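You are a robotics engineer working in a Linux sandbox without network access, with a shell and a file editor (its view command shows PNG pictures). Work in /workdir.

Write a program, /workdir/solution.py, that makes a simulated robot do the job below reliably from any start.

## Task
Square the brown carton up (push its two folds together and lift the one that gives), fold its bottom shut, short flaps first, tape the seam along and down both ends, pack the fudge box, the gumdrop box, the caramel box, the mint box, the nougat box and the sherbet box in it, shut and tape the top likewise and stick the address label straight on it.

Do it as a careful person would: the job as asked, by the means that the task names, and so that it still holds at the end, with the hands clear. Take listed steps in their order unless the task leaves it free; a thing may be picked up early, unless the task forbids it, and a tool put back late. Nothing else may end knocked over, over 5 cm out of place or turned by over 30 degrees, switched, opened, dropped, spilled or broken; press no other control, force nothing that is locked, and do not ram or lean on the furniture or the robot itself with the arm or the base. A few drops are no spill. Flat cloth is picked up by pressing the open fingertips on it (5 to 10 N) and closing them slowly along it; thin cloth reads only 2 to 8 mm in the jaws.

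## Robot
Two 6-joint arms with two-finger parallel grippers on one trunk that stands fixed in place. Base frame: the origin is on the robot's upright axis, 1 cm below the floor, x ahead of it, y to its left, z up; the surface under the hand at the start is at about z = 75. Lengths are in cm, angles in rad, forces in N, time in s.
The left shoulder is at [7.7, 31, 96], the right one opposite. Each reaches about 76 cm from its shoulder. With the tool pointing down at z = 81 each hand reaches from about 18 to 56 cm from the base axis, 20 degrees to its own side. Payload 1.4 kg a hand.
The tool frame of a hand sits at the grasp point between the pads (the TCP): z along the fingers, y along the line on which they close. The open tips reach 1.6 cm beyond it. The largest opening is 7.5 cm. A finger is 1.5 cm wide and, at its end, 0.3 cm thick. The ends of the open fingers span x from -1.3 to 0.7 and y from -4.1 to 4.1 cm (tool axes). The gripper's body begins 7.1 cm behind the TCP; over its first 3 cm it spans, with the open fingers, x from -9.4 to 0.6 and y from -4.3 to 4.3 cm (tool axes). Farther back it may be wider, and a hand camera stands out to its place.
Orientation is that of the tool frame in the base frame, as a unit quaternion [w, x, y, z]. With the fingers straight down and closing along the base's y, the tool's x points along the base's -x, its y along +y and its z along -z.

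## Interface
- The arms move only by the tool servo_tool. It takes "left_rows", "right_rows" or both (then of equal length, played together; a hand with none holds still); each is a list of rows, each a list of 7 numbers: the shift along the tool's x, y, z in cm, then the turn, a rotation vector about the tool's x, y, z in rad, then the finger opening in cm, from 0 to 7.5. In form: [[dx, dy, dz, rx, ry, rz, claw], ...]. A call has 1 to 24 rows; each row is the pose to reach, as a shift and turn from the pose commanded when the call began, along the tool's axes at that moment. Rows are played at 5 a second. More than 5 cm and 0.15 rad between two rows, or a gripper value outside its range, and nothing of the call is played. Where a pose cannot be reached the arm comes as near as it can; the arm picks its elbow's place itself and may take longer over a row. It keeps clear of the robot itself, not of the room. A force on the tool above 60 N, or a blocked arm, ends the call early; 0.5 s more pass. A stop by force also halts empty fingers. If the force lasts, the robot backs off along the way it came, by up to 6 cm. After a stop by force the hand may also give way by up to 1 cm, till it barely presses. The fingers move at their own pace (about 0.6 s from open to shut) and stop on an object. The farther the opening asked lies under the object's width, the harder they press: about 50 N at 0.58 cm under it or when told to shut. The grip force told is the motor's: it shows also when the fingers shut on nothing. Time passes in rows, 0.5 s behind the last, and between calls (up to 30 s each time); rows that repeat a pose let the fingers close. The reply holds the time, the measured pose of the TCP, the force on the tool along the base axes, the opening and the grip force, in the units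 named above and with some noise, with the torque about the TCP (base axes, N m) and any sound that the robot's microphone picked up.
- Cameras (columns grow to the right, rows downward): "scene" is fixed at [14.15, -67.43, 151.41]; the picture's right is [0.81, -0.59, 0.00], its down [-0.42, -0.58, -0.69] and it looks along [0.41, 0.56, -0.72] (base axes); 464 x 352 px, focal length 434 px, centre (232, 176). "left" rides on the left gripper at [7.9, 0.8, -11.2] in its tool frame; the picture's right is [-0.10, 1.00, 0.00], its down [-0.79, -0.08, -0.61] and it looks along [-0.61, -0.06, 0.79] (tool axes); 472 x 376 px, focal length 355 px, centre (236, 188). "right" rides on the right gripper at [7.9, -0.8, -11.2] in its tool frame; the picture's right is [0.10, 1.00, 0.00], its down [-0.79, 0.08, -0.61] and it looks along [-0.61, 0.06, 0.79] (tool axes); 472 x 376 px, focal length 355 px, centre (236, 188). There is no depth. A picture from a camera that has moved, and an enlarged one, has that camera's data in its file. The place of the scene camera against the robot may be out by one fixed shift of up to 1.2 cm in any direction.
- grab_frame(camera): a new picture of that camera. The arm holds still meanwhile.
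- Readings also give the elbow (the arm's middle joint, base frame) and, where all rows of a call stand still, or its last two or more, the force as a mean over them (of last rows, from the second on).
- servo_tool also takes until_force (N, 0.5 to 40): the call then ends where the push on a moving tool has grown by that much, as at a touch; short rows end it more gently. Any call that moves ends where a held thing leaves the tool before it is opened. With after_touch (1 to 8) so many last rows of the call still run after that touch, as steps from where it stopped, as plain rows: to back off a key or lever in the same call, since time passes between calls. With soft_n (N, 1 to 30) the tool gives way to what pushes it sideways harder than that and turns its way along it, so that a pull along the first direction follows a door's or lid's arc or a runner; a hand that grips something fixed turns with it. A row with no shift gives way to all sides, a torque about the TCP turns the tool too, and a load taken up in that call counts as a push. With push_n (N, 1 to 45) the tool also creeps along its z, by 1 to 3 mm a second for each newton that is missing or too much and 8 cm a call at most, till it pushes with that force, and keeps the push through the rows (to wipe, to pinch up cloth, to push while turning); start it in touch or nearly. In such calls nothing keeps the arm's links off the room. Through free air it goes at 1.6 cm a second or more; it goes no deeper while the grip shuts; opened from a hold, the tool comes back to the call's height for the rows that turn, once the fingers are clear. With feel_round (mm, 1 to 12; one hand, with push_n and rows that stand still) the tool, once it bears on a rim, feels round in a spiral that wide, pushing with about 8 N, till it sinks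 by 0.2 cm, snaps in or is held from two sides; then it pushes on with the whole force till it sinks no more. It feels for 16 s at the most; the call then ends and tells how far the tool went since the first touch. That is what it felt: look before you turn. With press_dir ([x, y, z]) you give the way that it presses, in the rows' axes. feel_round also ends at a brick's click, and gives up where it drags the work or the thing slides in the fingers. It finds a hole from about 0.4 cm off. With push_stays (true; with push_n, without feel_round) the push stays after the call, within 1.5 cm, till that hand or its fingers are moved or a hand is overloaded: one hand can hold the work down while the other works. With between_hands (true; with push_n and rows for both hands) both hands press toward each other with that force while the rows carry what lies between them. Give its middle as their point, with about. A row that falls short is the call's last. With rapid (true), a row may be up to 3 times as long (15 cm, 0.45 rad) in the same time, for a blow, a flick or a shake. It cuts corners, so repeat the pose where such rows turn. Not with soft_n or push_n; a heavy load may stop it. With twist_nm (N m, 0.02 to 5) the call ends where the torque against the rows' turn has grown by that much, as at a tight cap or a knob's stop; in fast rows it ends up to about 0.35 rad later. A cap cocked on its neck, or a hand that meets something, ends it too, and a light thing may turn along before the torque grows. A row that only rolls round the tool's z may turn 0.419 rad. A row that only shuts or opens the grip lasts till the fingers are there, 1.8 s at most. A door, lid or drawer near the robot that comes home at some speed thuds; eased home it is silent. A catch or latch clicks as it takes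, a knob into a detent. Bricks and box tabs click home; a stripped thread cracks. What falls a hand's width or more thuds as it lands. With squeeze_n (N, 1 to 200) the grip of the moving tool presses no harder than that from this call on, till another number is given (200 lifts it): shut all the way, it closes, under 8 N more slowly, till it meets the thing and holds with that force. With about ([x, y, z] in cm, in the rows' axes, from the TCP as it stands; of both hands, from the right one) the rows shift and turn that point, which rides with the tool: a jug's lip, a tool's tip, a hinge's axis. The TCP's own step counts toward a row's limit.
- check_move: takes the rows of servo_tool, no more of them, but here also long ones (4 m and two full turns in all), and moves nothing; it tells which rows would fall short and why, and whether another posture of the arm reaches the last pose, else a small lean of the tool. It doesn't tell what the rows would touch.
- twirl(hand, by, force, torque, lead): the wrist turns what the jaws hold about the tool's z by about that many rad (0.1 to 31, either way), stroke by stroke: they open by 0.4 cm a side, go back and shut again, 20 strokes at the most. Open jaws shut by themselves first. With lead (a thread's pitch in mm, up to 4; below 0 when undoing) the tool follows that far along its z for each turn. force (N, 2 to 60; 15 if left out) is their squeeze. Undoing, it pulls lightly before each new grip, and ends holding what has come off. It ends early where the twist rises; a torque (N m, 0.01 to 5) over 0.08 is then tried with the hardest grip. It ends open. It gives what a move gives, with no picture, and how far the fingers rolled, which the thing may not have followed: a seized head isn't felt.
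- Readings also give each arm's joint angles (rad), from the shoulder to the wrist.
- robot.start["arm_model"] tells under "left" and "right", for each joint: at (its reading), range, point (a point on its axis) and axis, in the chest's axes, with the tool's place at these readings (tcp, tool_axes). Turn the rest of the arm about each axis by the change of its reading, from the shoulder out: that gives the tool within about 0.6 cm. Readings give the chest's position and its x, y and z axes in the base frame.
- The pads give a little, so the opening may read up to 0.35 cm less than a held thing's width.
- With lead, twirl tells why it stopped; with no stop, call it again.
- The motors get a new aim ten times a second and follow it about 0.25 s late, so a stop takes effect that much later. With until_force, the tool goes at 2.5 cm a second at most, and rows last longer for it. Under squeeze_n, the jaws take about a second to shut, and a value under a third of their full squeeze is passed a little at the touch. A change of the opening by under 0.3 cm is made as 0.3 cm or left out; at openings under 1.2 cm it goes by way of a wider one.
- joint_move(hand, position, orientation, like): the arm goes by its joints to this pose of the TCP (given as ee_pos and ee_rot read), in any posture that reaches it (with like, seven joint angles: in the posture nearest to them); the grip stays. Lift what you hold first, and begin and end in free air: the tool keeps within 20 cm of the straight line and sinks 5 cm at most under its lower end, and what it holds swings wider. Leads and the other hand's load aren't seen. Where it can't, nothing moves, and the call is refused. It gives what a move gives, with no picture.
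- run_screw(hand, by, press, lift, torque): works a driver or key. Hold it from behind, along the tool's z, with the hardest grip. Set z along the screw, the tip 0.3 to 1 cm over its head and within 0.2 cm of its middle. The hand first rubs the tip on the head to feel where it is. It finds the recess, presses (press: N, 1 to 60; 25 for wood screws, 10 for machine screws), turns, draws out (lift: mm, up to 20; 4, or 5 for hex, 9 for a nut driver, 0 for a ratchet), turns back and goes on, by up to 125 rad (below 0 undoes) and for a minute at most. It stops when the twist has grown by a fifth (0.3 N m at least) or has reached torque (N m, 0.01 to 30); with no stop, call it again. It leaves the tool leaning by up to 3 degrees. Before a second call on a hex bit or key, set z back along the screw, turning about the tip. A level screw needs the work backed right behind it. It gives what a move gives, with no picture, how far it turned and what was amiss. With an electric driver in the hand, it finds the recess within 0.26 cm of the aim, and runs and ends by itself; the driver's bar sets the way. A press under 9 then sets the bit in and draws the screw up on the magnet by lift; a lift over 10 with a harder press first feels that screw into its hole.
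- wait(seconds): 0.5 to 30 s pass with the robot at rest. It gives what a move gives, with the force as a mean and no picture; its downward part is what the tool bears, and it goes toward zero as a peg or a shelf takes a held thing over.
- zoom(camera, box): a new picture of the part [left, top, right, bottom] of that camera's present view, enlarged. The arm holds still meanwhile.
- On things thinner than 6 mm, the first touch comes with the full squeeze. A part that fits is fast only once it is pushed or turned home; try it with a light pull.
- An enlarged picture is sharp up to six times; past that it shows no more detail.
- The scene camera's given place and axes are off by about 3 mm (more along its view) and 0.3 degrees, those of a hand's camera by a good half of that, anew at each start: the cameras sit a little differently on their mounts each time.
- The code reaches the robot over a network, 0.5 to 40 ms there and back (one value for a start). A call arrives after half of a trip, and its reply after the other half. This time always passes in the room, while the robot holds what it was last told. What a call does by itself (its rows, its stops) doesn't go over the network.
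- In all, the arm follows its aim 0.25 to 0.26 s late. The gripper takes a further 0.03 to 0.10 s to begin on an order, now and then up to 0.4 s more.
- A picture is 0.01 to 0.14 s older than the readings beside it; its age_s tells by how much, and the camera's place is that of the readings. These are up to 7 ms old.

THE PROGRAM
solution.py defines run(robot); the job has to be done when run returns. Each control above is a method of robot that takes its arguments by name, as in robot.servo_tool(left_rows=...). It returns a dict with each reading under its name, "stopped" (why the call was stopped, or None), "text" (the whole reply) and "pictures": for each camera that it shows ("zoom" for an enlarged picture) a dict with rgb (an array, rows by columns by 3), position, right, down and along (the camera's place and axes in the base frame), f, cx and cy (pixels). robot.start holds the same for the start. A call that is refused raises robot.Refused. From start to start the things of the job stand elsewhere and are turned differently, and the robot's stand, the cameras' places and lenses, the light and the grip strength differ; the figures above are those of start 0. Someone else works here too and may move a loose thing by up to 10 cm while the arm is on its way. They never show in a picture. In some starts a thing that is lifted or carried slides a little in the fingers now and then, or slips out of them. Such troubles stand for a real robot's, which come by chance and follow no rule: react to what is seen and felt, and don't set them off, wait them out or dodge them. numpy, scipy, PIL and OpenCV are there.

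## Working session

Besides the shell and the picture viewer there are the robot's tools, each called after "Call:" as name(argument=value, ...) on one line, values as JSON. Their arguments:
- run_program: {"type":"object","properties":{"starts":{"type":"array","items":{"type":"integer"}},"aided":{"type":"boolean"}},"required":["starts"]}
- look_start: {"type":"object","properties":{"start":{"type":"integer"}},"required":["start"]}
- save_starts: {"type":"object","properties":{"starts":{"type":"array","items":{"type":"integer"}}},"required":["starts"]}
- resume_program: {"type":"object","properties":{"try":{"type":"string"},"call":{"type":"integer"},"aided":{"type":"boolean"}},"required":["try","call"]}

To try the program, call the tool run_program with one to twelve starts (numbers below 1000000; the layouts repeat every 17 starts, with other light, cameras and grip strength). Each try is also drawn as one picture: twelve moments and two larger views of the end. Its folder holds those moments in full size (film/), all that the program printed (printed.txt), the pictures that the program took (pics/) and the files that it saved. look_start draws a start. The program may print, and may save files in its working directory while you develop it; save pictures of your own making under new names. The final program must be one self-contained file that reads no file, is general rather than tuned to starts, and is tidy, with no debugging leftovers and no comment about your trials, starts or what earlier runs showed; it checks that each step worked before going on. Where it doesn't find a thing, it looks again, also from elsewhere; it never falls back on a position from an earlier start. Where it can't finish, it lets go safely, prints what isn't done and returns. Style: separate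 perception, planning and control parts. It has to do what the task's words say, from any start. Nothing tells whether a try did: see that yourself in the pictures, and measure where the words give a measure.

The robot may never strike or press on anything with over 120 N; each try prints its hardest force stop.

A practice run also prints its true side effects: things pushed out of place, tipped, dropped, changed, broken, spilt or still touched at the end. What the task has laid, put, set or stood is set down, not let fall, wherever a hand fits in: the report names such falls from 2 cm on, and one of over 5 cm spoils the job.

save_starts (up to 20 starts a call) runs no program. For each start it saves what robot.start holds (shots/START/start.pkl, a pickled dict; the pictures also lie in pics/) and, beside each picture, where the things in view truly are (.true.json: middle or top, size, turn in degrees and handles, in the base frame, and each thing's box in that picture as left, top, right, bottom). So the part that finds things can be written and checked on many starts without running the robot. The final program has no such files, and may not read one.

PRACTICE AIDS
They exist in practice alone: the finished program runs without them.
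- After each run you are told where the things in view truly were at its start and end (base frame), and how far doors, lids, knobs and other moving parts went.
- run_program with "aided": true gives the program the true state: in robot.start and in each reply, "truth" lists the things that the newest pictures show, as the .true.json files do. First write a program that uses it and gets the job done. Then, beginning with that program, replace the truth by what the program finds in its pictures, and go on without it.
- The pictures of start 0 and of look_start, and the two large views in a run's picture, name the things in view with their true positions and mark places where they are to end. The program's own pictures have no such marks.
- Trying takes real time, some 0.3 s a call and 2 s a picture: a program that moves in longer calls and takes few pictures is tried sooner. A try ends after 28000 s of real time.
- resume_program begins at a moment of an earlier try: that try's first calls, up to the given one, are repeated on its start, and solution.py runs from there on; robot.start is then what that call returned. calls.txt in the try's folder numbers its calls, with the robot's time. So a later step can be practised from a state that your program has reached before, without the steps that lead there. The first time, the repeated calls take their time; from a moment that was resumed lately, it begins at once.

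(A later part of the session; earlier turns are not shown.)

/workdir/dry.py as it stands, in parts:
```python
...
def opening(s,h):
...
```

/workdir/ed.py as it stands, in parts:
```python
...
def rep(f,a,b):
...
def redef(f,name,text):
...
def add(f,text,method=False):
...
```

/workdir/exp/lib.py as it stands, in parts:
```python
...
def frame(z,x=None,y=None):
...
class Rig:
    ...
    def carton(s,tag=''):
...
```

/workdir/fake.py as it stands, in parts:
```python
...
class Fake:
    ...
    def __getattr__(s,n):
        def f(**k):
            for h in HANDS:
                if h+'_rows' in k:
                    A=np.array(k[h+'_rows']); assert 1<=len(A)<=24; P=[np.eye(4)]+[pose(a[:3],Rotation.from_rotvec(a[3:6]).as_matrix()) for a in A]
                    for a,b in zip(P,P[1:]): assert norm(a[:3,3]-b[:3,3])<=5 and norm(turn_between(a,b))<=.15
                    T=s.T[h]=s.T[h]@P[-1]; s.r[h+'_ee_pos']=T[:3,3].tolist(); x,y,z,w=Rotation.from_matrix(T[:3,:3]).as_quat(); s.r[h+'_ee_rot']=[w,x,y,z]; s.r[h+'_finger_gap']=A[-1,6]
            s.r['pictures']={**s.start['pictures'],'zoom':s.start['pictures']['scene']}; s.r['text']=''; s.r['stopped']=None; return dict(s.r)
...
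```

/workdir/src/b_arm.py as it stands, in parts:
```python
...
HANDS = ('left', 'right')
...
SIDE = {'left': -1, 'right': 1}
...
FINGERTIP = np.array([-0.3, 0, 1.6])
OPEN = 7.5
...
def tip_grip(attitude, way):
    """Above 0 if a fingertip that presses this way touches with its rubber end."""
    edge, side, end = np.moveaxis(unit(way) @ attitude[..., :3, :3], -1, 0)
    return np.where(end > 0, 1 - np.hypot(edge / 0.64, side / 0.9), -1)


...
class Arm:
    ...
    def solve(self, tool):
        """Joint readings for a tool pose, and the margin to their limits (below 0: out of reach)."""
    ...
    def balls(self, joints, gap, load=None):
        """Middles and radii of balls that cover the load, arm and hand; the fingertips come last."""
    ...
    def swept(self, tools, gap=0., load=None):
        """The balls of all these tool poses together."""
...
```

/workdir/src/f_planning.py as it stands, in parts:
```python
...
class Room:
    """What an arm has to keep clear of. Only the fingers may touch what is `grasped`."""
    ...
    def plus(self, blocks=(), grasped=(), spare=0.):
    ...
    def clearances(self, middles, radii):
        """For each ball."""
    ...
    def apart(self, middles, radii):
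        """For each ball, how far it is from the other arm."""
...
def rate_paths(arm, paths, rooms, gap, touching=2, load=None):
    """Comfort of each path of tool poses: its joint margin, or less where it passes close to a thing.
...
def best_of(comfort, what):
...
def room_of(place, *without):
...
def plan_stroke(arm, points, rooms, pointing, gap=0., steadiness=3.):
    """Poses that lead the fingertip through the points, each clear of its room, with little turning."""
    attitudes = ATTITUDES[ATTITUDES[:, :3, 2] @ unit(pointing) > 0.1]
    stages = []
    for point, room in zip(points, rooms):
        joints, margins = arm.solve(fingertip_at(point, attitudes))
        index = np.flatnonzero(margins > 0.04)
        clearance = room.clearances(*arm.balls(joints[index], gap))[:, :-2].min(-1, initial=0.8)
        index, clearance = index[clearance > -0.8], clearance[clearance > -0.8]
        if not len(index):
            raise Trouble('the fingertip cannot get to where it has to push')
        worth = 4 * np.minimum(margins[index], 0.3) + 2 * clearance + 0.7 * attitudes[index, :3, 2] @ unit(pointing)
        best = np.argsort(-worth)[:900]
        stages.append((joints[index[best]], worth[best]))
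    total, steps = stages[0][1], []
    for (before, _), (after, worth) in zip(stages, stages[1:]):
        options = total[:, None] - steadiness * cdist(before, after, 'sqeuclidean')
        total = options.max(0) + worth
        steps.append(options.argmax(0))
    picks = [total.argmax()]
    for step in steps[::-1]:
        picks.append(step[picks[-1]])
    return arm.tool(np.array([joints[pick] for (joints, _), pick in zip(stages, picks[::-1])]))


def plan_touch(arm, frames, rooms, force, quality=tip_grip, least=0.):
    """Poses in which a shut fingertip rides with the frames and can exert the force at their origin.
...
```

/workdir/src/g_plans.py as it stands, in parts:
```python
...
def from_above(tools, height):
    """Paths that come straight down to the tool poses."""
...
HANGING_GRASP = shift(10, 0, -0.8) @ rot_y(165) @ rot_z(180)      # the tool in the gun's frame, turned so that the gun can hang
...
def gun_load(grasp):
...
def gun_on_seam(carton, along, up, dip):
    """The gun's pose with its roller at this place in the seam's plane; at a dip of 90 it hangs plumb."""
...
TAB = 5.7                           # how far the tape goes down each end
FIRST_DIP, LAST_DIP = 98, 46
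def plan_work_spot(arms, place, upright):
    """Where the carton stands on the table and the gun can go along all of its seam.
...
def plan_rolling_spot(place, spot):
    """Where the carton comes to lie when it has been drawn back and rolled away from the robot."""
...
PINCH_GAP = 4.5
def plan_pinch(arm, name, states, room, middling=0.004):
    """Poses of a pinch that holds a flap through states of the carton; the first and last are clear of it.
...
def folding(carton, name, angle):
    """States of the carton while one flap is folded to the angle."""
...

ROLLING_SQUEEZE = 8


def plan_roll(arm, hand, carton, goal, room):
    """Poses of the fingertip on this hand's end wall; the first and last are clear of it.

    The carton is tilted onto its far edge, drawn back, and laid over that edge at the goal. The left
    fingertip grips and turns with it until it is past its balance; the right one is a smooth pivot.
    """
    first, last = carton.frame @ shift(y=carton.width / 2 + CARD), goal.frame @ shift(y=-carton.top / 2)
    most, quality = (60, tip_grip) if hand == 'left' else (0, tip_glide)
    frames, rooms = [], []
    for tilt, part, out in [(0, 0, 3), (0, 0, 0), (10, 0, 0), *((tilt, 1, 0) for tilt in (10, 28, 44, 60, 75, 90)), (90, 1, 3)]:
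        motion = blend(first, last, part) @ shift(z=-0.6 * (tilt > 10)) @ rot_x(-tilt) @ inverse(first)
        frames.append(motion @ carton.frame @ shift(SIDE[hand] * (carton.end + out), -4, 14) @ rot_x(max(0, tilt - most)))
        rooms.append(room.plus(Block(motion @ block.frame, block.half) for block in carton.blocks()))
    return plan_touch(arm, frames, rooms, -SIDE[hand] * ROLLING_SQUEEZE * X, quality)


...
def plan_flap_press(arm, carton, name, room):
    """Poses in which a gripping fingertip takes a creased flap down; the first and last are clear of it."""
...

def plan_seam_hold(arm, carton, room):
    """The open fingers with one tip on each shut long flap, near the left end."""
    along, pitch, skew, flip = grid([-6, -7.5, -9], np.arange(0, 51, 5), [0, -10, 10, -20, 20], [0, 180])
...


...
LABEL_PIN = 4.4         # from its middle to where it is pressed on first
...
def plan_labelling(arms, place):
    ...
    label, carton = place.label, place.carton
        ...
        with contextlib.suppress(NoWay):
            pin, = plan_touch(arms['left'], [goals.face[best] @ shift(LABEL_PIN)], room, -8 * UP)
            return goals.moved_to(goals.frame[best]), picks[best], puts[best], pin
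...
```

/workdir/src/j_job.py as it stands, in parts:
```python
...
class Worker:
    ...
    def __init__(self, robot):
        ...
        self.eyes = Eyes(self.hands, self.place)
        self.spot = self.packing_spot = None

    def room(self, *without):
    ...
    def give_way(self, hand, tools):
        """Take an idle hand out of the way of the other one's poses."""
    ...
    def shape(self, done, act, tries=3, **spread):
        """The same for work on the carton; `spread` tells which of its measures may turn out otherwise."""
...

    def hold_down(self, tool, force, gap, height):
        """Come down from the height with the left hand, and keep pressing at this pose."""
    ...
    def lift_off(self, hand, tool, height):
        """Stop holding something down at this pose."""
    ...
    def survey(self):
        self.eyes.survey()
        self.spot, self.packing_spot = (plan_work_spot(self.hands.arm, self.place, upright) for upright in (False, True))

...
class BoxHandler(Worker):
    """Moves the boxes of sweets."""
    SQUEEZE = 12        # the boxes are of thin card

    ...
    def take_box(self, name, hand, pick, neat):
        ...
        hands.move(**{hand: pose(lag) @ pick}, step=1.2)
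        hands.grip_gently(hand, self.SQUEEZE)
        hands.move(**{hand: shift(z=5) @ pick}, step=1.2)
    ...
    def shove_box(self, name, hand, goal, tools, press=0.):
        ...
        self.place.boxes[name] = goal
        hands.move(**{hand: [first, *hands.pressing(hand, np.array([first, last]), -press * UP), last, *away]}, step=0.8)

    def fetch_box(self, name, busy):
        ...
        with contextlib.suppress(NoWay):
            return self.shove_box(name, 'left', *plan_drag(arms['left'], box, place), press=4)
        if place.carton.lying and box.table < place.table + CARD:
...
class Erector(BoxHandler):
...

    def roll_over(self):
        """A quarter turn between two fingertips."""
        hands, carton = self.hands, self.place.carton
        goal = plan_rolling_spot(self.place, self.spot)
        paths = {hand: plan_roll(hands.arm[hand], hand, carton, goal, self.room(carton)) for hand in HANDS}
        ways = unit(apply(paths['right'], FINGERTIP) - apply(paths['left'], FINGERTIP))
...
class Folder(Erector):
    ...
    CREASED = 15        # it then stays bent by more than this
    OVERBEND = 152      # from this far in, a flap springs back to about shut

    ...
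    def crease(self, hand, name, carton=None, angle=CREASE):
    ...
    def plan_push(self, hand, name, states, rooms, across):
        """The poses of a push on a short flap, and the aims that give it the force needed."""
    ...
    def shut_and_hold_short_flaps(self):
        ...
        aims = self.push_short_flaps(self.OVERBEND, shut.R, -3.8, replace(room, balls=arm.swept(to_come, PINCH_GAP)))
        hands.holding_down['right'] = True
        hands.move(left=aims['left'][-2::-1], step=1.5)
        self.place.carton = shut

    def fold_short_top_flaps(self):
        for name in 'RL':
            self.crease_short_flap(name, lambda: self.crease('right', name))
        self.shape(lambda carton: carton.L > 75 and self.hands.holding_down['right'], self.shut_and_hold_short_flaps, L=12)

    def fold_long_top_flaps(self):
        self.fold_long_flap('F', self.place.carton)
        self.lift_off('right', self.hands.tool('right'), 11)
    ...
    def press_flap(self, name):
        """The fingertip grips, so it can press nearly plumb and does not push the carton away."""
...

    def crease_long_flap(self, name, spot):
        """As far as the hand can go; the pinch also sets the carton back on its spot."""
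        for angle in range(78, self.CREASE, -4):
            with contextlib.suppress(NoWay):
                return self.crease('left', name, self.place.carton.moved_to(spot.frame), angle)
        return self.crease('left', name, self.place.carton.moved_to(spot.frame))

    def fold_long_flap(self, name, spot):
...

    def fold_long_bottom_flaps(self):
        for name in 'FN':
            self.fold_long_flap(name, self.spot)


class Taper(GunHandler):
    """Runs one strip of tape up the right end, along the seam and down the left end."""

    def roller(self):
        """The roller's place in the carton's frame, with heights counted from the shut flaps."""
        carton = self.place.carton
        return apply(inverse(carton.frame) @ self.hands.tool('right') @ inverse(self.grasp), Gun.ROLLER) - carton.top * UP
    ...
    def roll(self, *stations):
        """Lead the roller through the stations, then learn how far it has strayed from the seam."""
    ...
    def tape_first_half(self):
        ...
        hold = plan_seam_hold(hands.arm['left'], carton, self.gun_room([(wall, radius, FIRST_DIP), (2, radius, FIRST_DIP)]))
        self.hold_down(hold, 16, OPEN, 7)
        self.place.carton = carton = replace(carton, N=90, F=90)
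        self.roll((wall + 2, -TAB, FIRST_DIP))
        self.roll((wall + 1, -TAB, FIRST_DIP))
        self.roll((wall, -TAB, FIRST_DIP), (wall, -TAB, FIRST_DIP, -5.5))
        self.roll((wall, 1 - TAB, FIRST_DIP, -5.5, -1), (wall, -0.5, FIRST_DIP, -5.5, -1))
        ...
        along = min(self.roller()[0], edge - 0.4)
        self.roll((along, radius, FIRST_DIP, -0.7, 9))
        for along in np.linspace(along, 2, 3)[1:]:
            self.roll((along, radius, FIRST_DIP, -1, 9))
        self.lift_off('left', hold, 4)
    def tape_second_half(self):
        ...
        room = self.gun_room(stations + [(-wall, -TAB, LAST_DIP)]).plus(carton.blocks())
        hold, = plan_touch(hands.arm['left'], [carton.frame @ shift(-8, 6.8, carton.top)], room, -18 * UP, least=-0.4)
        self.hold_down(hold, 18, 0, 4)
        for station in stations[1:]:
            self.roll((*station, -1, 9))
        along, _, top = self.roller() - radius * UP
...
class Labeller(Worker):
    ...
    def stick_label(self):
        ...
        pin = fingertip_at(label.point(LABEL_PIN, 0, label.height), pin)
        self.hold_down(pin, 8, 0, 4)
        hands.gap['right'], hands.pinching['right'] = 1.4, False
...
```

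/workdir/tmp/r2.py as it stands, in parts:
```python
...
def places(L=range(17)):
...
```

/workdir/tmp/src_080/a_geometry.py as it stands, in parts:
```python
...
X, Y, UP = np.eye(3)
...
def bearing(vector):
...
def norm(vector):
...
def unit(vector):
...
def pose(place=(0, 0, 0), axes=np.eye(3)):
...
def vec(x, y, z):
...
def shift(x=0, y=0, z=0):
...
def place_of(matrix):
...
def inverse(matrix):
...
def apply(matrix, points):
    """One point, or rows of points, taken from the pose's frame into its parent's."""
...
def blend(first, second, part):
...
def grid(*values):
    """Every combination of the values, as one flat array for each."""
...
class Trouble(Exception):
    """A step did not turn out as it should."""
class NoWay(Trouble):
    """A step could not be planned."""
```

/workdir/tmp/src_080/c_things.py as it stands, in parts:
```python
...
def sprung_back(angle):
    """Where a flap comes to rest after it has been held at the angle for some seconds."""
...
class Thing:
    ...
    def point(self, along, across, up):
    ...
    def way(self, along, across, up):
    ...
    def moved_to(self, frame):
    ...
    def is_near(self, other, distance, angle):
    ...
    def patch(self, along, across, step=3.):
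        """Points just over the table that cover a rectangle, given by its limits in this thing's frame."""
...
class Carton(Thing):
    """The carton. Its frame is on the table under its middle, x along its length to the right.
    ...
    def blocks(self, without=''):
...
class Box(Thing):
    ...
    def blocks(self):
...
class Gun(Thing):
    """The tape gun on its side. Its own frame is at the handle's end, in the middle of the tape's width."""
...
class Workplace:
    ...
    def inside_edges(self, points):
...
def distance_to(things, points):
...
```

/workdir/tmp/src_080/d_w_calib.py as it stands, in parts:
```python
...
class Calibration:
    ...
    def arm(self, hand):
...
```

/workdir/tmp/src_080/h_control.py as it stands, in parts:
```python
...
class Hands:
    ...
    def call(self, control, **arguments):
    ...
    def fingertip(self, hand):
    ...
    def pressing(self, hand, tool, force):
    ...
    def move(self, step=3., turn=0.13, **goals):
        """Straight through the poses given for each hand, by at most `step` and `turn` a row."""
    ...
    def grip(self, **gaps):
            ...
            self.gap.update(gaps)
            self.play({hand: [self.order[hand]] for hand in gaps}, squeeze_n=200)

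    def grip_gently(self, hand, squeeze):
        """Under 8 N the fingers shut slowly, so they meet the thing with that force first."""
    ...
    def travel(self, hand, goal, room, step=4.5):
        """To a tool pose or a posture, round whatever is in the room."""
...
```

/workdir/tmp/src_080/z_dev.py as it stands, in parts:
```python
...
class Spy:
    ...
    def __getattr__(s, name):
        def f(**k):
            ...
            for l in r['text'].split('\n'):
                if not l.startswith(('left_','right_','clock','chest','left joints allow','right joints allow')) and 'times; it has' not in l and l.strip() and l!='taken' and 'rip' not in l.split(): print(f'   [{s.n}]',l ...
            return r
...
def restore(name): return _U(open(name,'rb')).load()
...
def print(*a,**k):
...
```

View /workdir/tmp/m.png

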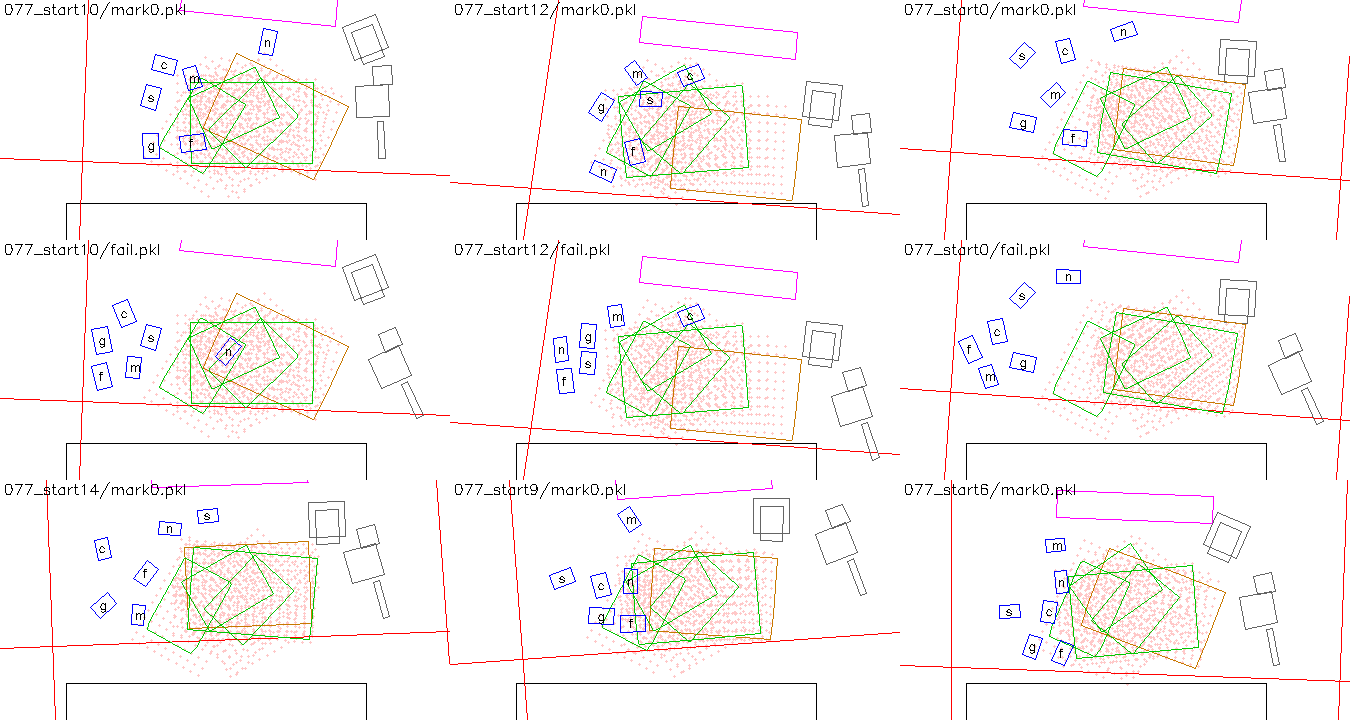

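```bash
cd /workdir && export PYTHONPATH=$PYTHONPATH:. OMP_NUM_THREADS=1 OPENBLAS_NUM_THREADS=1; cat tmp/r2.py | head -20; cat > tmp/q2.py <<'E'
from S import *
import S
def test(J,c):
    hands=J.hands; J.place.carton=c
    shut=replace(c,L=90,R=94); arm,room=hands.arm['left'],J.room(c)
    to_come=[*plan_pinch(arm,'F',folding(shut,'F',50),room),*plan_flap_press(arm,replace(shut,F=sprung_back(50)),'F',room)]
    last_room=replace(room,balls=arm.swept(to_come,PINCH_GAP))
    angles=np.minimum(np.linspace(min(c.L,c.R,70)+18,152,6)[:,None],(152,94))
    states=[c]+[replace(c,L=n[0],R=n[1]) for n in angles]
    tools,la=J.plan_push('left','L',states,[room]*7,0)
    rooms=[replace(room,balls=arm.swept(t)) for t in tools]
    rooms[-1]=replace(last_room,balls=tuple(map(np.concatenate,zip(rooms[-1].balls,last_room.balls))))
    T,A=J.plan_push('right','R',states,rooms,-3.8); R=hands.arm['right']
    for t,st,rm in zip(T,states,rooms):
        q=R.solve(t)[0]; b=R.balls(q,0); cl=Room(0).plus(st.blocks()).clearances(*b)[:-2]
        loc=inverse(c.frame)@t
        print('  R%3.0f'%st.R,'clear %.1f ball %d'%(cl.min(),cl.argmin()),'apart %.1f'%rm.apart(*b).min(),'z',loc[:3,2].round(2),'x',loc[:3,0].round(2))
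for s in (3,5):
    J=restore(f'runs/081_start{s}/mark16.pkl')[0]; print(s); test(J,replace(J.place.carton,R=27,L=24,F=-5 if s==5 else 0))
E
python tmp/q2.py; ls runs/081_start5/pics | tail -8
```

```text
from tmp.g2 import *
import S
def places(L=range(17)):
    for n in L:
        M=[m for m in sorted(glob.glob('/workdir/runs/*/mark0.pkl')) if int(m.split('start')[1].split('/')[0])%17==n and m.split('/')[3]>'074']
        if M: yield n,restore(M[-1])[0]
if __name__=='__main__':
  for n,J in places([0,2,6,9,11,14]):
    P=J.place; spot=plan_work_spot(J.hands.arm,P,False); c=replace(spot,N=90,F=90,L=90,R=90); goal=plan_rolling_spot(P,spot); P.boxes={}
    room=room_of(P,P.carton,P.gun); out=[]
    first, last = c.frame @ shift(y=c.width / 2 + CARD), goal.frame @ shift(y=-c.top / 2)
    stages = [(0, 0, 0), (10, 0, 0), (10, 1, 0), *((tilt, 1, 0) for tilt in (28, 44, 60, 75, 90))]
    for hand in HANDS:
      s=SIDE[hand]
      for cap in (0,60,90):
        lean,pitch,azi,flip=grid([25,32,40,48],np.arange(-60,91,10),np.arange(0,91,15),[0,180])
        A=rot_x(azi)@rot_y(s*lean)@shift(-s*OPEN/2)@rot_z(90)@rot_y(180-pitch)@rot_z(flip)@pose(-FINGERTIP)
        paths=[];rooms=[]
        for tilt,part,lift in stages:
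            m=blend(first,last,part)@rot_x(-tilt)@inverse(first)
3
  R 27 clear 1.8 ball 27 apart 20.4 z [-0.48  0.6  -0.64] x [-0.17 -0.78 -0.6 ]
  R 42 clear 0.8 ball 29 apart 13.2 z [-0.53  0.48 -0.7 ] x [-0.15 -0.87 -0.48]
  R 64 clear 1.0 ball 30 apart 8.7 z [-0.5   0.38 -0.78] x [-0.09 -0.92 -0.39]
  R 86 clear 0.8 ball 30 apart 3.7 z [-0.38  0.26 -0.89] x [-0.06 -0.96 -0.26]
  R 94 clear 0.4 ball 30 apart 3.5 z [-0.53  0.29 -0.8 ] x [-0.14 -0.96 -0.25]
  R 94 clear 0.1 ball 30 apart 2.2 z [-0.59  0.36 -0.72] x [-0.39 -0.91 -0.14]
  R 94 clear -0.5 ball 15 apart 2.2 z [-0.63  0.43 -0.65] x [-0.45 -0.88 -0.14]
5
  R 27 clear 1.3 ball 27 apart 17.0 z [-0.17  0.69 -0.7 ] x [-0.1  -0.72 -0.69]
  R 42 clear 0.3 ball 29 apart 10.6 z [-0.26  0.64 -0.72] x [-0.09 -0.76 -0.64]
  R 64 clear 0.4 ball 25 apart 4.7 z [-0.22  0.55 -0.81] x [ 0.12 -0.8  -0.58]
  R 86 clear -0.7 ball 12 apart 7.9 z [-0.52  0.71 -0.47] x [-0.23 -0.65 -0.72]
  R 94 clear -0.6 ball 15 apart 7.2 z [-0.57  0.74 -0.36] x [-0.54 -0.67 -0.51]
  R 94 clear -0.6 ball 15 apart 4.7 z [-0.57  0.74 -0.36] x [-0.54 -0.67 -0.51]
  R 94 clear -0.6 ball 15 apart 2.7 z [-0.57  0.74 -0.36] x [-0.54 -0.67 -0.51]
824_zoom.json
824_zoom.png
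834_left.json
834_left.png
835_zoom.json
835_zoom.png
836_zoom.json
836_zoom.png
```

```bash
cd /workdir && export PYTHONPATH=$PYTHONPATH:. OMP_NUM_THREADS=1 OPENBLAS_NUM_THREADS=1; cp -r src tmp/src_081; grep -h "gun centre" runs/081_start{2,3,4,5,10}/log.txt | cut -c1-130 | head -24; cat > tmp/q3.py <<'E'
from tmp.r2 import *
def spot(arms,place,heights):
    shoulder = place_of(arms['left'].base)
    x, y, past = grid(np.arange(40, 53, 1), np.arange(-20, 15, 1.5), [1, 3, 5, 8])
    yaw = bearing([x - shoulder[0], y - shoulder[1]]) + past
    C=[]
    for upright in heights:
        spots = Carton(x, y, place.table, yaw, place.carton.scale, corner=90, L=-16 * upright, lying=False, other_end_shut=upright)
        wall, grasp = spots.end + Gun.ROLLER_RADIUS, HANGING_GRASP
        stations = ((wall + 4, -TAB, FIRST_DIP), (wall + 2, 3, FIRST_DIP), (0, 3, 75), (-wall, 3, LAST_DIP), (-wall, 1 - TAB, LAST_DIP + 1))
        paths = np.stack([gun_on_seam(spots, along, spots.top + up, dip) @ grasp for along, up, dip in stations], 1)
        room = room_of(place, place.carton, place.gun, *place.boxes.values())
        C.append(rate_paths(arms['right'], paths, room, 2.2, 0, gun_load(grasp)))
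    ground = spots.patch((-12.5, 12.5), (-9, 9)); ins=place.inside_edges(ground).min(1); d=distance_to([place.label, place.board], ground).min(1)
    merit = (np.min(C,0) - 0.02 * np.abs(past - 5) + 0.06 * np.minimum(ins, 1.5) + 0.04 * np.minimum(d, 8))- 0.004 * np.hypot(x - 42, y + 7)
    b=merit.argmax(); return '(%.0f,%.1f,%.0f) c%.2f in%.1f d%.0f'%(x[b],y[b],yaw[b],np.min(C,0)[b],ins[b],d[b])
for n,J in places():
    p=plan_work_spot(J.hands.arm,J.place,True)
    print(n,*[spot(J.hands.arm,J.place,h) for h in ([False],[True],[False,True])],'(%.0f,%.1f,%.0f)'%(p.x,p.y,p.yaw),sep=' | ')
E
python tmp/q3.py
```

```text
   408 start gun centre [0.3 0.2 0. ] handle [ 6.3  0.3 -0.2] roller [18.6  0.2 -4.8]  T(41.6,-4.2,-52) t0 c91 bb53 fb53 lb95 rb92
   424 half gun centre [ 0.2  0.1 -0.3] handle [ 6.2  0.1 -0.3] roller [2.  0.4 1.3]  T(41.5,-4.3,-52) t0 c91 bb90 fb90 lb95 rb92
   442 end gun centre [ 0.2 -0.6 -0.4] handle [ 6.3 -0.8 -0.3] roller [-15.3  -3.4   2.1]  T(41.5,-4.3,-52) t0 c91 bb90 fb90 lb95 
   315 start gun centre [ 0.  -0.1 -1. ] handle [ 6.  -0.2 -0.5] roller [18.4 -0.2 -4.7]  T(41.4,-7.7,-40) t0 c89 bb52 fb53 lb92 r
   330 half gun centre [-0.2 -0.2 -1. ] handle [ 5.9 -0.3 -0.5] roller [2.2 0.1 1.1]  T(41.5,-7.7,-40) t0 c89 bb90 fb90 lb92 rb91
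   348 end gun centre [ 0.  -0.1 -0.9] handle [ 6.1 -0.2 -0.4] roller [-17.5   0.1   6.7]  T(41.4,-7.8,-40) t0 c89 bb90 fb90 lb92 
   380 start gun centre [ 0.3 -0.1 -0.7] handle [ 6.3 -0.2 -0.3] roller [18.3  0.  -4.8]  T(41.4,-7.8,-40) t0 c89 bb90 bt5 fb90 lb
   396 half gun centre [ 0.2 -0.1 -0.7] handle [ 6.2 -0.3 -0.2] roller [2.2 0.5 1.4]  T(41.4,-7.8,-40) t0 c89 bb90 fb90 lb92
   414 end gun centre [ 0.4 -0.1 -0.6] handle [ 6.3 -0.2 -0.2] roller [-17.6  -0.    6.9]  T(41.4,-7.8,-40) t0 c89 bb90 fb90 lb92
   446 start gun centre [ 0.3 -0.2 -0.4] handle [ 6.3 -0.2 -0.6] roller [18.2 -0.1 -4.9]  T(41.4,-7.8,-40) t0 c89 bb90 bt5 fb90 lb
   462 half gun centre [ 0.  -0.2 -0.3] handle [ 6.1 -0.3 -0.4] roller [2.4 0.5 1.3]  T(41.4,-7.8,-40) t0 c89 bb90 fb90 lb92
   480 end gun centre [ 0.3 -0.1 -0.2] handle [ 6.4 -0.2 -0.3] roller [-17.7   0.1   6.9]  T(41.4,-7.9,-40) t0 c89 bb90 fb90 lb92
   811 start gun centre [ 0.1 -0.1 -0.4] handle [ 6.  -0.2 -0.3] roller [17.9 -0.3 -5.2]  T(42.9,5.3,-27) t0 c89 bt52 ft50 rt88
   827 half gun centre [-0.3 -0.  -0.4] handle [ 5.7 -0.  -0.2] roller [2.  0.3 1. ]  T(43.0,5.3,-27) t0 c89 bt90 ft90 lt92
   845 end gun centre [ 0.  -0.2 -0.3] handle [ 6.  -0.4 -0.1] roller [-17.7   0.1   5.9]  T(43.0,5.3,-27) t0 c89 bt90 ft90 lt92
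   444 start gun centre [0.2 0.4 0.9] handle [6.1 0.6 0.9] roller [18.4 -0.2 -6.5]  T(44.5,-4.2,-47) t0 c91 bb53 fb53 lb94 rb91
   460 half gun centre [-0.3  0.5  0.8] handle [5.7 0.5 1. ] roller [2.1 0.2 1. ]  T(44.4,-4.3,-47) t0 c91 bb90 fb90 lb94 rb92
   478 end gun centre [0.  0.5 0.3] handle [6.1 0.3 0.8] roller [-17.5   1.1   6.8]  T(44.4,-4.3,-47) t0 c91 bb90 fb90 lb94 rb92
   510 start gun centre [0.7 0.4 0.5] handle [6.6 0.4 0.8] roller [18.5 -0.1 -6.3]  T(44.4,-4.3,-47) t0 c91 bb90 fb90 lb94 rb92
   527 half gun centre [0.1 0.5 0.5] handle [6.1 0.4 0.8] roller [2.3 0.5 1.5]  T(44.4,-4.3,-47) t0 c91 bb90 fb90 lb94 rb92
   545 end gun centre [0.5 0.6 0.1] handle [6.5 0.3 0.6] roller [-17.6   0.8   6.5]  T(44.4,-4.4,-47) t0 c91 bb90 fb90 lb94 rb92
   577 start gun centre [0.3 0.4 0.4] handle [6.3 0.4 1. ] roller [18.4 -0.1 -6.6]  T(44.4,-4.4,-47) t0 c91 bb90 fb90 lb94 rb92
   593 half gun centre [-0.2  0.5  0.4] handle [5.8 0.5 1.1] roller [2.3 0.4 1.2]  T(44.4,-4.4,-47) t0 c91 bb90 fb90 lb94 rb92
   611 end gun centre [ 0.2  0.6 -0. ] handle [6.2 0.3 0.8] roller [-17.6   0.7   6.3]  T(44.5,-4.4,-47) t0 c91 bb90 fb90 lb94
0 | (45,-15.5,-48) c0.35 in0.4 d11 | (47,-6.5,-37) c0.35 in1.6 d15 | (45,-14.0,-47) c0.35 in0.3 d13 | (43,7.0,-27)
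1 | (44,-15.5,-45) c0.35 in0.8 d12 | (46,-6.5,-37) c0.35 in2.1 d16 | (45,-12.5,-44) c0.33 in1.6 d13 | (44,7.0,-26)
2 | (41,-5.0,-40) c0.35 in8.2 d8 | (44,-2.0,-36) c0.34 in11.2 d8 | (41,-5.0,-40) c0.24 in8.2 d8 | (43,5.5,-29)
3 | (42,-6.5,-40) c0.35 in2.7 d14 | (44,-11.0,-42) c0.35 in4.6 d10 | (43,-15.5,-46) c0.35 in3.6 d9 | (43,5.5,-28)
4 | (42,-6.5,-40) c0.35 in4.5 d16 | (44,-6.5,-39) c0.35 in6.4 d14 | (43,-9.5,-42) c0.35 in5.6 d15 | (43,5.5,-28)
5 | (42,-6.5,-42) c0.35 in5.3 d15 | (46,-6.5,-38) c0.35 in9.2 d11 | (46,-12.5,-45) c0.32 in9.6 d9 | (45,5.5,-28)
6 | (42,-6.5,-40) c0.35 in6.2 d14 | (45,-6.5,-37) c0.35 in9.2 d11 | (45,-11.0,-43) c0.35 in9.4 d11 | (43,8.5,-25)
7 | (42,-6.5,-40) c0.35 in10.0 d8 | (44,-12.5,-43) c0.34 in12.3 d6 | (44,-11.0,-44) c0.35 in12.3 d6 | (43,7.0,-27)
8 | (42,-6.5,-40) c0.35 in8.3 d10 | (44,-6.5,-39) c0.35 in10.3 d8 | (43,-15.5,-46) c0.35 in9.5 d8 | (43,5.5,-29)
9 | (45,-9.5,-40) c0.35 in0.7 d17 | (46,-6.5,-37) c0.35 in1.8 d18 | (45,-9.5,-40) c0.35 in0.7 d17 | (45,7.0,-29)
10 | (43,-12.5,-44) c0.34 in-1.3 d20 | (47,-8.0,-38) c0.35 in2.4 d17 | (43,-12.5,-44) c0.34 in-1.3 d20 | (44,4.0,-31)
11 | (41,-6.5,-42) c0.35 in8.4 d8 | (41,-6.5,-42) c0.27 in8.4 d8 | (41,-6.5,-42) c0.27 in8.4 d8 | (43,7.0,-28)
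12 | (42,-6.5,-40) c0.35 in8.0 d12 | (45,-6.5,-38) c0.35 in11.0 d9 | (44,-12.5,-45) c0.32 in10.3 d9 | (43,5.5,-28)
14 | (45,-8.0,-43) c0.35 in-2.0 d18 | (48,-9.5,-38) c0.35 in0.8 d15 | (45,-8.0,-43) c0.35 in-2.0 d18 | (43,7.0,-27)
15 | (41,-6.5,-42) c0.35 in4.5 d8 | (43,-3.5,-38) c0.35 in6.4 d9 | (42,-3.5,-39) c0.34 in5.4 d9 | (43,4.0,-31)
16 | (43,-6.5,-38) c0.35 in1.9 d14 | (45,-6.5,-37) c0.35 in3.9 d13 | (45,-8.0,-40) c0.35 in4.0 d12 | (43,8.5,-24)
```

```bash
cd /workdir && export PYTHONPATH=$PYTHONPATH:. OMP_NUM_THREADS=1 OPENBLAS_NUM_THREADS=1; cat > tmp/e1.py <<'E'
from ed import *
# 1 box grip
redef('h_','grip_gently','''    def grip_gently(self, hand, width, force):
        """Shut bit by bit until the pads press that hard. Small changes are only heeded by way of a wider opening."""
        gap, felt = min(OPEN, width + 1.3), 0
        while felt < force and gap > width - 1.1:
            self.gap[hand] = gap = float(gap - (0.2 if felt < 2 else 0.1))
            rows = [[0, 0, 0, 0, 0, 0, opening] for opening in (min(OPEN, gap + 0.5), gap)]
            felt = self.call('servo_tool', **{f'{hand}_rows': rows})[f'{hand}_finger_force']
''')
rep('h_',"for hand in gaps}, squeeze_n=200)","for hand in gaps})")
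rep('j_',"    SQUEEZE = 12        # the boxes are of thin card","    SQUEEZE = 7.5       # the boxes are of thin card")
rep('j_',"hands.grip_gently(hand, self.SQUEEZE)","hands.grip_gently(hand, box.size[1], self.SQUEEZE)")
# 2 drag
rep('j_',"""        hands.move(**{hand: [first, *hands.pressing(hand, np.array([first, last]), -press * UP), last, *away]}, step=0.8)""",
"""        pull = press / 2 * unit(place_of(last - first))
        aims = [hands.pressing(hand, tool, force) for tool, force in ((first, -press * UP), (last, pull - press * UP))]
        hands.move(**{hand: [first, *aims, last, *away]}, step=0.8)""")
rep('j_',"press=4)","press=7)")
# 6 tip grip
rep('b_',"np.hypot(edge / 0.64, side / 0.9)","np.hypot(edge / np.where(edge > 0, 0.64, 0.45), side / 0.9)")
# spots
redef('g_','plan_work_spot','''def rate_work_spots(arms, place, upright):
    """Where the carton stands on the table and the gun can go along all of its seam, and the merit of each spot.

    The seam points just past the left shoulder, so that the left arm can reach along the gun's far side.
    """
    shoulder = place_of(arms['left'].base)
    x, y, past = grid(np.arange(40, 53, 1), np.arange(-20, 15, 1.5), [1, 3, 5, 8])
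    yaw = bearing([x - shoulder[0], y - shoulder[1]]) + past
    spots = Carton(x, y, place.table, yaw, place.carton.scale, corner=90, L=-16 * upright, lying=False, other_end_shut=upright)
    wall, grasp = spots.end + Gun.ROLLER_RADIUS, HANGING_GRASP
    stations = ((wall + 4, -TAB, FIRST_DIP), (wall + 2, 3, FIRST_DIP), (0, 3, 75), (-wall, 3, LAST_DIP), (-wall, 1 - TAB, LAST_DIP + 1))
    paths = np.stack([gun_on_seam(spots, along, spots.top + up, dip) @ grasp for along, up, dip in stations], 1)
    room = room_of(place, place.carton, place.gun, *place.boxes.values())
    ground = spots.patch((-12.5, 12.5), (-9, 9))
    return spots, (rate_paths(arms['right'], paths, room, 2.2, 0, gun_load(grasp)) - 0.02 * np.abs(past - 5)
                   + 0.06 * np.minimum(place.inside_edges(ground).min(1), 1.5)
                   + 0.04 * np.minimum(distance_to([place.label, place.board], ground).min(1), 8))


def plan_closing_spot(arms, place, upright):
    """Where one end of the carton is folded shut and taped, within good reach of both hands."""
    spots, merit = rate_work_spots(arms, place, upright)
    return spots.moved_to(spots.frame[best_of(merit - 0.004 * np.hypot(spots.x - 42, spots.y + 7), 'tape the carton on the table')])


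def plan_packing_spot(arms, place):
    """Near enough for the left hand to reach down into the carton."""
    spots, merit = rate_work_spots(arms, place, True)
    reach = norm((spots.place - place_of(arms['left'].base))[:, :2])
    return spots.moved_to(spots.frame[best_of(merit - 0.08 * np.maximum(reach, 45), 'pack the carton on the table')])
''')
rep('j_',"        self.spot = self.packing_spot = None","        self.spot = self.packing_spot = self.top_spot = None")
rep('j_',"        self.spot, self.packing_spot = (plan_work_spot(self.hands.arm, self.place, upright) for upright in (False, True))",
"""        self.spot, self.top_spot = (plan_closing_spot(self.hands.arm, self.place, upright) for upright in (False, True))
        self.packing_spot = plan_packing_spot(self.hands.arm, self.place)""")
# 4 slide
rep('g_','''ROLLING_SQUEEZE = 8

''','''END_SQUEEZE = 8     # between the two fingertips that move the standing carton by its end walls


def plan_slide(arm, hand, carton, goal, room):
    """Poses in which a gripping fingertip on this hand's end wall takes the carton along; the first and last are clear of it."""
    ways = [carton.moved_to(blend(carton.frame, goal.frame, part)) for part in (0, 0, 0.5, 1, 1)]
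    frames = [way.frame @ shift(SIDE[hand] * (carton.end + out), 0, carton.rim - 4) for way, out in zip(ways, (3, 0, 0, 0, 3))]
    return plan_touch(arm, frames, [room.plus(way.blocks()) for way in ways], -SIDE[hand] * END_SQUEEZE * X)

''')
rep('g_',"-SIDE[hand] * ROLLING_SQUEEZE * X","-SIDE[hand] * END_SQUEEZE * X")
redef('j_','roll_over','''    def take_by_ends(self, plan, goal):
        """Set a fingertip on each end wall; gives each hand's planned poses from there on, and the aims that squeeze at them."""
        hands, carton = self.hands, self.place.carton
        paths = {hand: plan(hands.arm[hand], hand, carton, goal, self.room(carton)) for hand in HANDS}
        ways = unit(apply(paths['right'], FINGERTIP) - apply(paths['left'], FINGERTIP))
        aims = {hand: [hands.pressing(hand, tool, -END_SQUEEZE * SIDE[hand] * way) for tool, way in zip(paths[hand], ways)][1:-1]
                for hand in HANDS}
        hands.grip(left=0, right=0)
        self.give_way('left', paths['right'][:1])
        for hand in ('right', 'left'):
            hands.travel(hand, paths[hand][0], self.room())
        hands.move(**{hand: paths[hand][1] for hand in HANDS}, step=0.7)
        return {hand: paths[hand][1:] for hand in HANDS}, aims

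    def slide_standing(self, goal):
        """Between two fingertips, which at the end make up for what they have lagged."""
        hands, carton = self.hands, self.place.carton
        paths, aims = self.take_by_ends(plan_slide, goal)
        across = {hand: apply(inverse(carton.frame), hands.fingertip(hand))[1] for hand in HANDS}
        hands.move(**aims, step=0.7)
        rest = {hand: pose((goal.point(SIDE[hand] * goal.end, across[hand], 0) - hands.fingertip(hand)) * [1, 1, 0]) for hand in HANDS}
        self.place.carton = carton.moved_to(goal.frame)
        hands.move(**{hand: rest[hand] @ aims[hand][-1] for hand in HANDS}, step=0.7)
        hands.move(**{hand: rest[hand] @ paths[hand][-2:] for hand in HANDS}, step=0.7)

    def set_on_spot(self, spot):
        limits = iter((1, 1.3, 1.8, 2.5))
        self.shape(lambda carton: carton.is_near(spot, *next(limits) * vec(2, 3, 0)[:2]), lambda: self.slide_standing(spot),
                   x=2, y=2, yaw=5)

    def roll_over(self):
        """A quarter turn between two fingertips."""
        goal = plan_rolling_spot(self.place, self.spot)
        paths, aims = self.take_by_ends(plan_roll, goal)
        self.hands.move(**{hand: aims[hand][0] for hand in HANDS}, step=0.7)
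        self.hands.move(**{hand: aims[hand][1:] for hand in HANDS}, step=0.7)
        self.place.carton = replace(goal, corner=self.place.carton.corner)
        self.hands.move(**{hand: paths[hand][-2:] for hand in HANDS}, step=0.7)
''')
rep('j_','''        limits = iter((1, 1.3, 1.8, 2.5))
        self.shape(lambda carton: carton.is_near(spot, *next(limits) * vec(2, 3, 0)[:2]), lambda: self.slide_standing(spot),
                   x=2, y=2, yaw=5)
''','''        leeway = iter(((2, 3), (2.5, 4), (3.5, 5), (5, 8)))
        self.shape(lambda carton: carton.is_near(spot, *next(leeway)), lambda: self.slide_standing(spot), x=2, y=2, yaw=5)
''')
rep('j_','''        goal = plan_rolling_spot(self.place, self.spot)
        paths, aims = self.take_by_ends(plan_roll''','''        self.set_on_spot(self.spot)
        goal = plan_rolling_spot(self.place, self.spot)
        paths, aims = self.take_by_ends(plan_roll''')
# 3 anchor
redef('j_','hold_down','''    def hold_down(self, hand, tool, force, gap, height):
        """Come down from the height, and keep pressing at this pose."""
        hands = self.hands
        hands.grip(**{hand: gap})
        hands.travel(hand, shift(z=height) @ tool, self.room())
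        hands.move(**{hand: shift(z=height - 0.5) @ tool})
        tool = pose(place_of(tool - hands.tool(hand)) * [1, 1, 0]) @ tool
        hands.holding_down[hand] = True
        hands.move(**{hand: [hands.pressing(hand, shift(z=part * height) @ tool, -share * force * UP)
                             for part, share in ((0.5, 0), (0, 0.4), (0, 1))]}, step=1)
''')
rep('j_',"self.hold_down(hold, 16,","self.hold_down('left', hold, 16,")
rep('j_',"self.hold_down(hold, 18,","self.hold_down('left', hold, 18,")
rep('j_',"self.hold_down(pin,","self.hold_down('left', pin,")
add('f_','''

def plan_hold(arm, point, room, force, height, least=0.):
    """The pose in which a shut fingertip presses down on the point, after it has come down from the height."""
    return plan_touch(arm, [pose(point), pose(point + height * UP)], room, -force * UP, least=least)[0]
''')
rep('j_',"hold, = plan_touch(hands.arm['left'], [carton.frame @ shift(-8, 6.8, carton.top)], room, -18 * UP, least=-0.4)",
 "hold = plan_hold(hands.arm['left'], carton.point(-8, 6.8, carton.top), room, 18, 4, least=-0.4)")
rep('g_',"pin, = plan_touch(arms['left'], [goals.face[best] @ shift(LABEL_PIN)], room, -8 * UP)",
 "pin = plan_hold(arms['left'], apply(goals.face[best], LABEL_PIN * X), room, 8, 4)")
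redef('j_','fold_long_top_flaps','')
redef('j_','crease_long_flap','''    def crease_long_flap(self, name, spot):
        """As far as the hand can go; the pinch also draws the carton to the spot."""
        for angle in range(78, self.CREASE, -4):
            with contextlib.suppress(NoWay):
                return self.crease('left', name, self.place.carton.moved_to(spot.frame), angle)
        return self.crease('left', name, self.place.carton.moved_to(spot.frame))
''')
redef('j_','fold_long_flap','''    def fold_far_flap(self, spot):
        self.shape(lambda carton: carton.F > self.CREASED, lambda: self.crease_long_flap('F', spot), F=12)
        self.shape(lambda carton: carton.F > self.FOLDED, lambda: self.press_flap('F'), F=12)

    def hold_far_flap(self):
        """The right hand keeps the carton from sliding while the left one works on the near flap."""
        hands, shut = self.hands, replace(self.place.carton, F=90)
        if hands.holding_down['right']:
            return
        arm, room = hands.arm['left'], self.room(self.place.carton)
        to_come = list(plan_flap_press(arm, replace(shut, N=max(shut.N, sprung_back(self.CREASE))), 'N', room))
        if shut.N < self.CREASED:
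            to_come += list(plan_pinch(arm, 'N', folding(shut, 'N', self.CREASE), room))
        hold = plan_far_hold(hands.arm['right'], shut, replace(room, balls=arm.swept(to_come, PINCH_GAP)))
        self.give_way('left', from_above(hold, 7))
        self.hold_down('right', hold, 15, 0, 7)
        self.place.carton = shut

    def fold_near_flap(self):
        def held(act, *arguments):
            self.hold_far_flap()
            act('N', *arguments)

        self.shape(lambda carton: carton.N > self.CREASED, lambda: held(self.crease_long_flap, self.place.carton), N=12, F=12)
        self.shape(lambda carton: carton.N > self.FOLDED, lambda: held(self.press_flap), N=12, F=12)
        if self.hands.holding_down['right']:
            self.lift_off('right', self.hands.tool('right'), 8)
            self.place.carton = replace(self.place.carton, F=sprung_back(90))
''')
redef('j_','fold_long_bottom_flaps','''    def fold_long_bottom_flaps(self):
        self.fold_far_flap(self.spot)
        self.fold_near_flap()
        self.set_on_spot(self.spot)

    def fold_long_top_flaps(self):
        self.fold_far_flap(self.place.carton)
        self.lift_off('right', self.hands.tool('right'), 11)
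        self.fold_near_flap()
        self.set_on_spot(self.top_spot)
''')
rep('j_',"    OVERBEND = 152 ","    FOLDED = 45         # and by more than this once it has been pressed shut\n    OVERBEND = 152 ")
rep('j_','''    def fold_short_top_flaps(self):
''','''    def fold_short_top_flaps(self):
        self.set_on_spot(self.top_spot)
''')
rep('j_','''        hands.holding_down['right'] = True
        hands.move(left=aims['left'][-2::-1], step=1.5)
        self.place.carton = shut''','''        hands.move(left=aims['left'][-2::-1], step=1.5)
        self.place.carton = shut
        if hands.fingertip('right')[2] > shut.table + shut.top + 2:
            raise Trouble('the right flap does not go down')
        hands.holding_down['right'] = True''')
rep('j_',"self.shut_and_hold_short_flaps, L=12)","self.shut_and_hold_short_flaps, L=12, R=12)")
rep('g_','''def plan_seam_hold(''','''def plan_far_hold(arm, carton, room):
    """A fingertip on the shut far flap, as near to the carton's middle as there is room."""
    for along in (3, 5, 7, 9):
        with contextlib.suppress(NoWay):
            return plan_hold(arm, carton.point(along, 3.2, carton.top), room.plus(carton.blocks()), 15, 7)
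    raise NoWay('there is no way to hold the far flap down')


def plan_seam_hold(''')
# 5 tape
rep('j_',"self.roll((along, radius, FIRST_DIP, -0.7, 9))","self.roll((along, radius, FIRST_DIP, -0.7, self.PRESS))")
rep('j_',"self.roll((along, radius, FIRST_DIP, -1, 9))","self.roll((along, radius, FIRST_DIP, -1.3, self.PRESS))")
rep('j_','''        for station in stations[1:]:
            self.roll((*station, -1, 9))''','''        for station, press in zip(stations[1:], np.linspace(self.PRESS, 9.5, 4)):
            self.roll((*station, -1, press))''')
rep('j_','''down the left end."""

''','''down the left end."""
    PRESS = 12.5

''')
rep('j_','''        self.roll((wall + 1, -TAB, FIRST_DIP))
''','''        self.trim[2] = -0.7 * np.clip(self.roller()[2] + TAB, -1.5, 1.5)
        self.roll((wall + 1, -TAB, FIRST_DIP))
''')
rep('f_',"+ 2 * clearance + 0.7","+ 2 * clearance + 4 * np.minimum(clearance, 0) + 0.7")
rep('z_',"and 'times; it has' not in l","and 'times; it has' not in l and 'stops so far' not in l")
E
python tmp/e1.py; grep -n "plan_work_spot" -r src tmp/g2.py tmp/plot.py dry*.py; sed -i "s/s.r\[h+'_finger_gap'\]=A\[-1,6\]/s.r[h+'_finger_gap']=A[-1,6]; s.r[h+'_finger_force']=9/" fake.py; ./show Hands.grip_gently grip_gently | head -12; time python dry.py
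```

```text
tmp/g2.py:12:    P=workplace(s); t0=time.time(); sp=plan_work_spot(ARMS['right'],P); P.gun=plan_gun_rest(ARMS['right'],P,sp); q=plan_squaring_spot(P,sp); room=room_of(P,P.carton,*P.boxes.values()); o=[]
# h_control.py
    def grip_gently(self, hand, width, force):
        """Shut bit by bit until the pads press that hard. Small changes are only heeded by way of a wider opening."""
        gap, felt = min(OPEN, width + 1.3), 0
        while felt < force and gap > width - 1.1:
            self.gap[hand] = gap = float(gap - (0.2 if felt < 2 else 0.1))
            rows = [[0, 0, 0, 0, 0, 0, opening] for opening in (min(OPEN, gap + 0.5), gap)]
            felt = self.call('servo_tool', **{f'{hand}_rows': rows})[f'{hand}_finger_force']
0 (45,-16,-48) 172s real; noview Gun; ~no clear route for the arm; noview; FAILED tape the bottom Trouble('no clear route for the arm') plan_route:95 < travel:155 < take_gun:262 < <lambda>:285 < <lambda>:53
1 (44,-16,-45) 21s real
2 (41,-5,-40) 13s real; ~there is no way to put a fingertip there; FAILED fold the short top flaps NoWay('there is no way to put a fingertip there') best_of:56 < plan_touch:164 < plan_slide:203 < take_by_ends:448 < slide_standing:462
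3 (42,-6,-40) 20s real
4 (42,-6,-40) 20s real
5 (42,-6,-42) 19s real; ~no clear route for the arm; FAILED fold the short top flaps Trouble('no clear route for the arm') plan_route:95 < travel:155 < take_by_ends:455 < slide_standing:462 < <lambda>:472
6 (42,-6,-40) 22s real
7 (42,-6,-40) 20s real
8 (42,-6,-40) 170s real; noview Gun; ~no clear route for the arm; noview; FAILED tape the bottom Trouble('no clear route for the arm') plan_route:95 < travel:155 < take_gun:262 < <lambda>:285 < <lambda>:53
9 (45,-10,-40) 21s real; ~a pose is out of the right arm's reach
10 (43,-12,-44) 21s real; ~a pose is out of the right arm's reach
11 (41,-6,-42) 22s real
12 (42,-6,-40) 40s real; noview Gun; ~no clear route for the arm; ~a pose is out of the right arm's reach
13 (42,-6,-40) 13s ~there is no way to put a fingertip there; FAILED fold the short top flaps NoWay('there is no way to put a fingertip there') best_of:56 < plan_touch:164 < plan_slide:203 < take_by_ends:448 < slide_standing:462
14 (45,-8,-43) 12s real; ~there is no way to put a fingertip there; FAILED fold the short top flaps NoWay('there is no way to put a fingertip there') best_of:56 < plan_touch:164 < plan_slide:203 < take_by_ends:448 < slide_standing:462
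15 (41,-6,-42) 21s real
16 (43,-6,-38) 19s real
real	5m27.057s
user	10m15.165s
sys	0m21.318s
```

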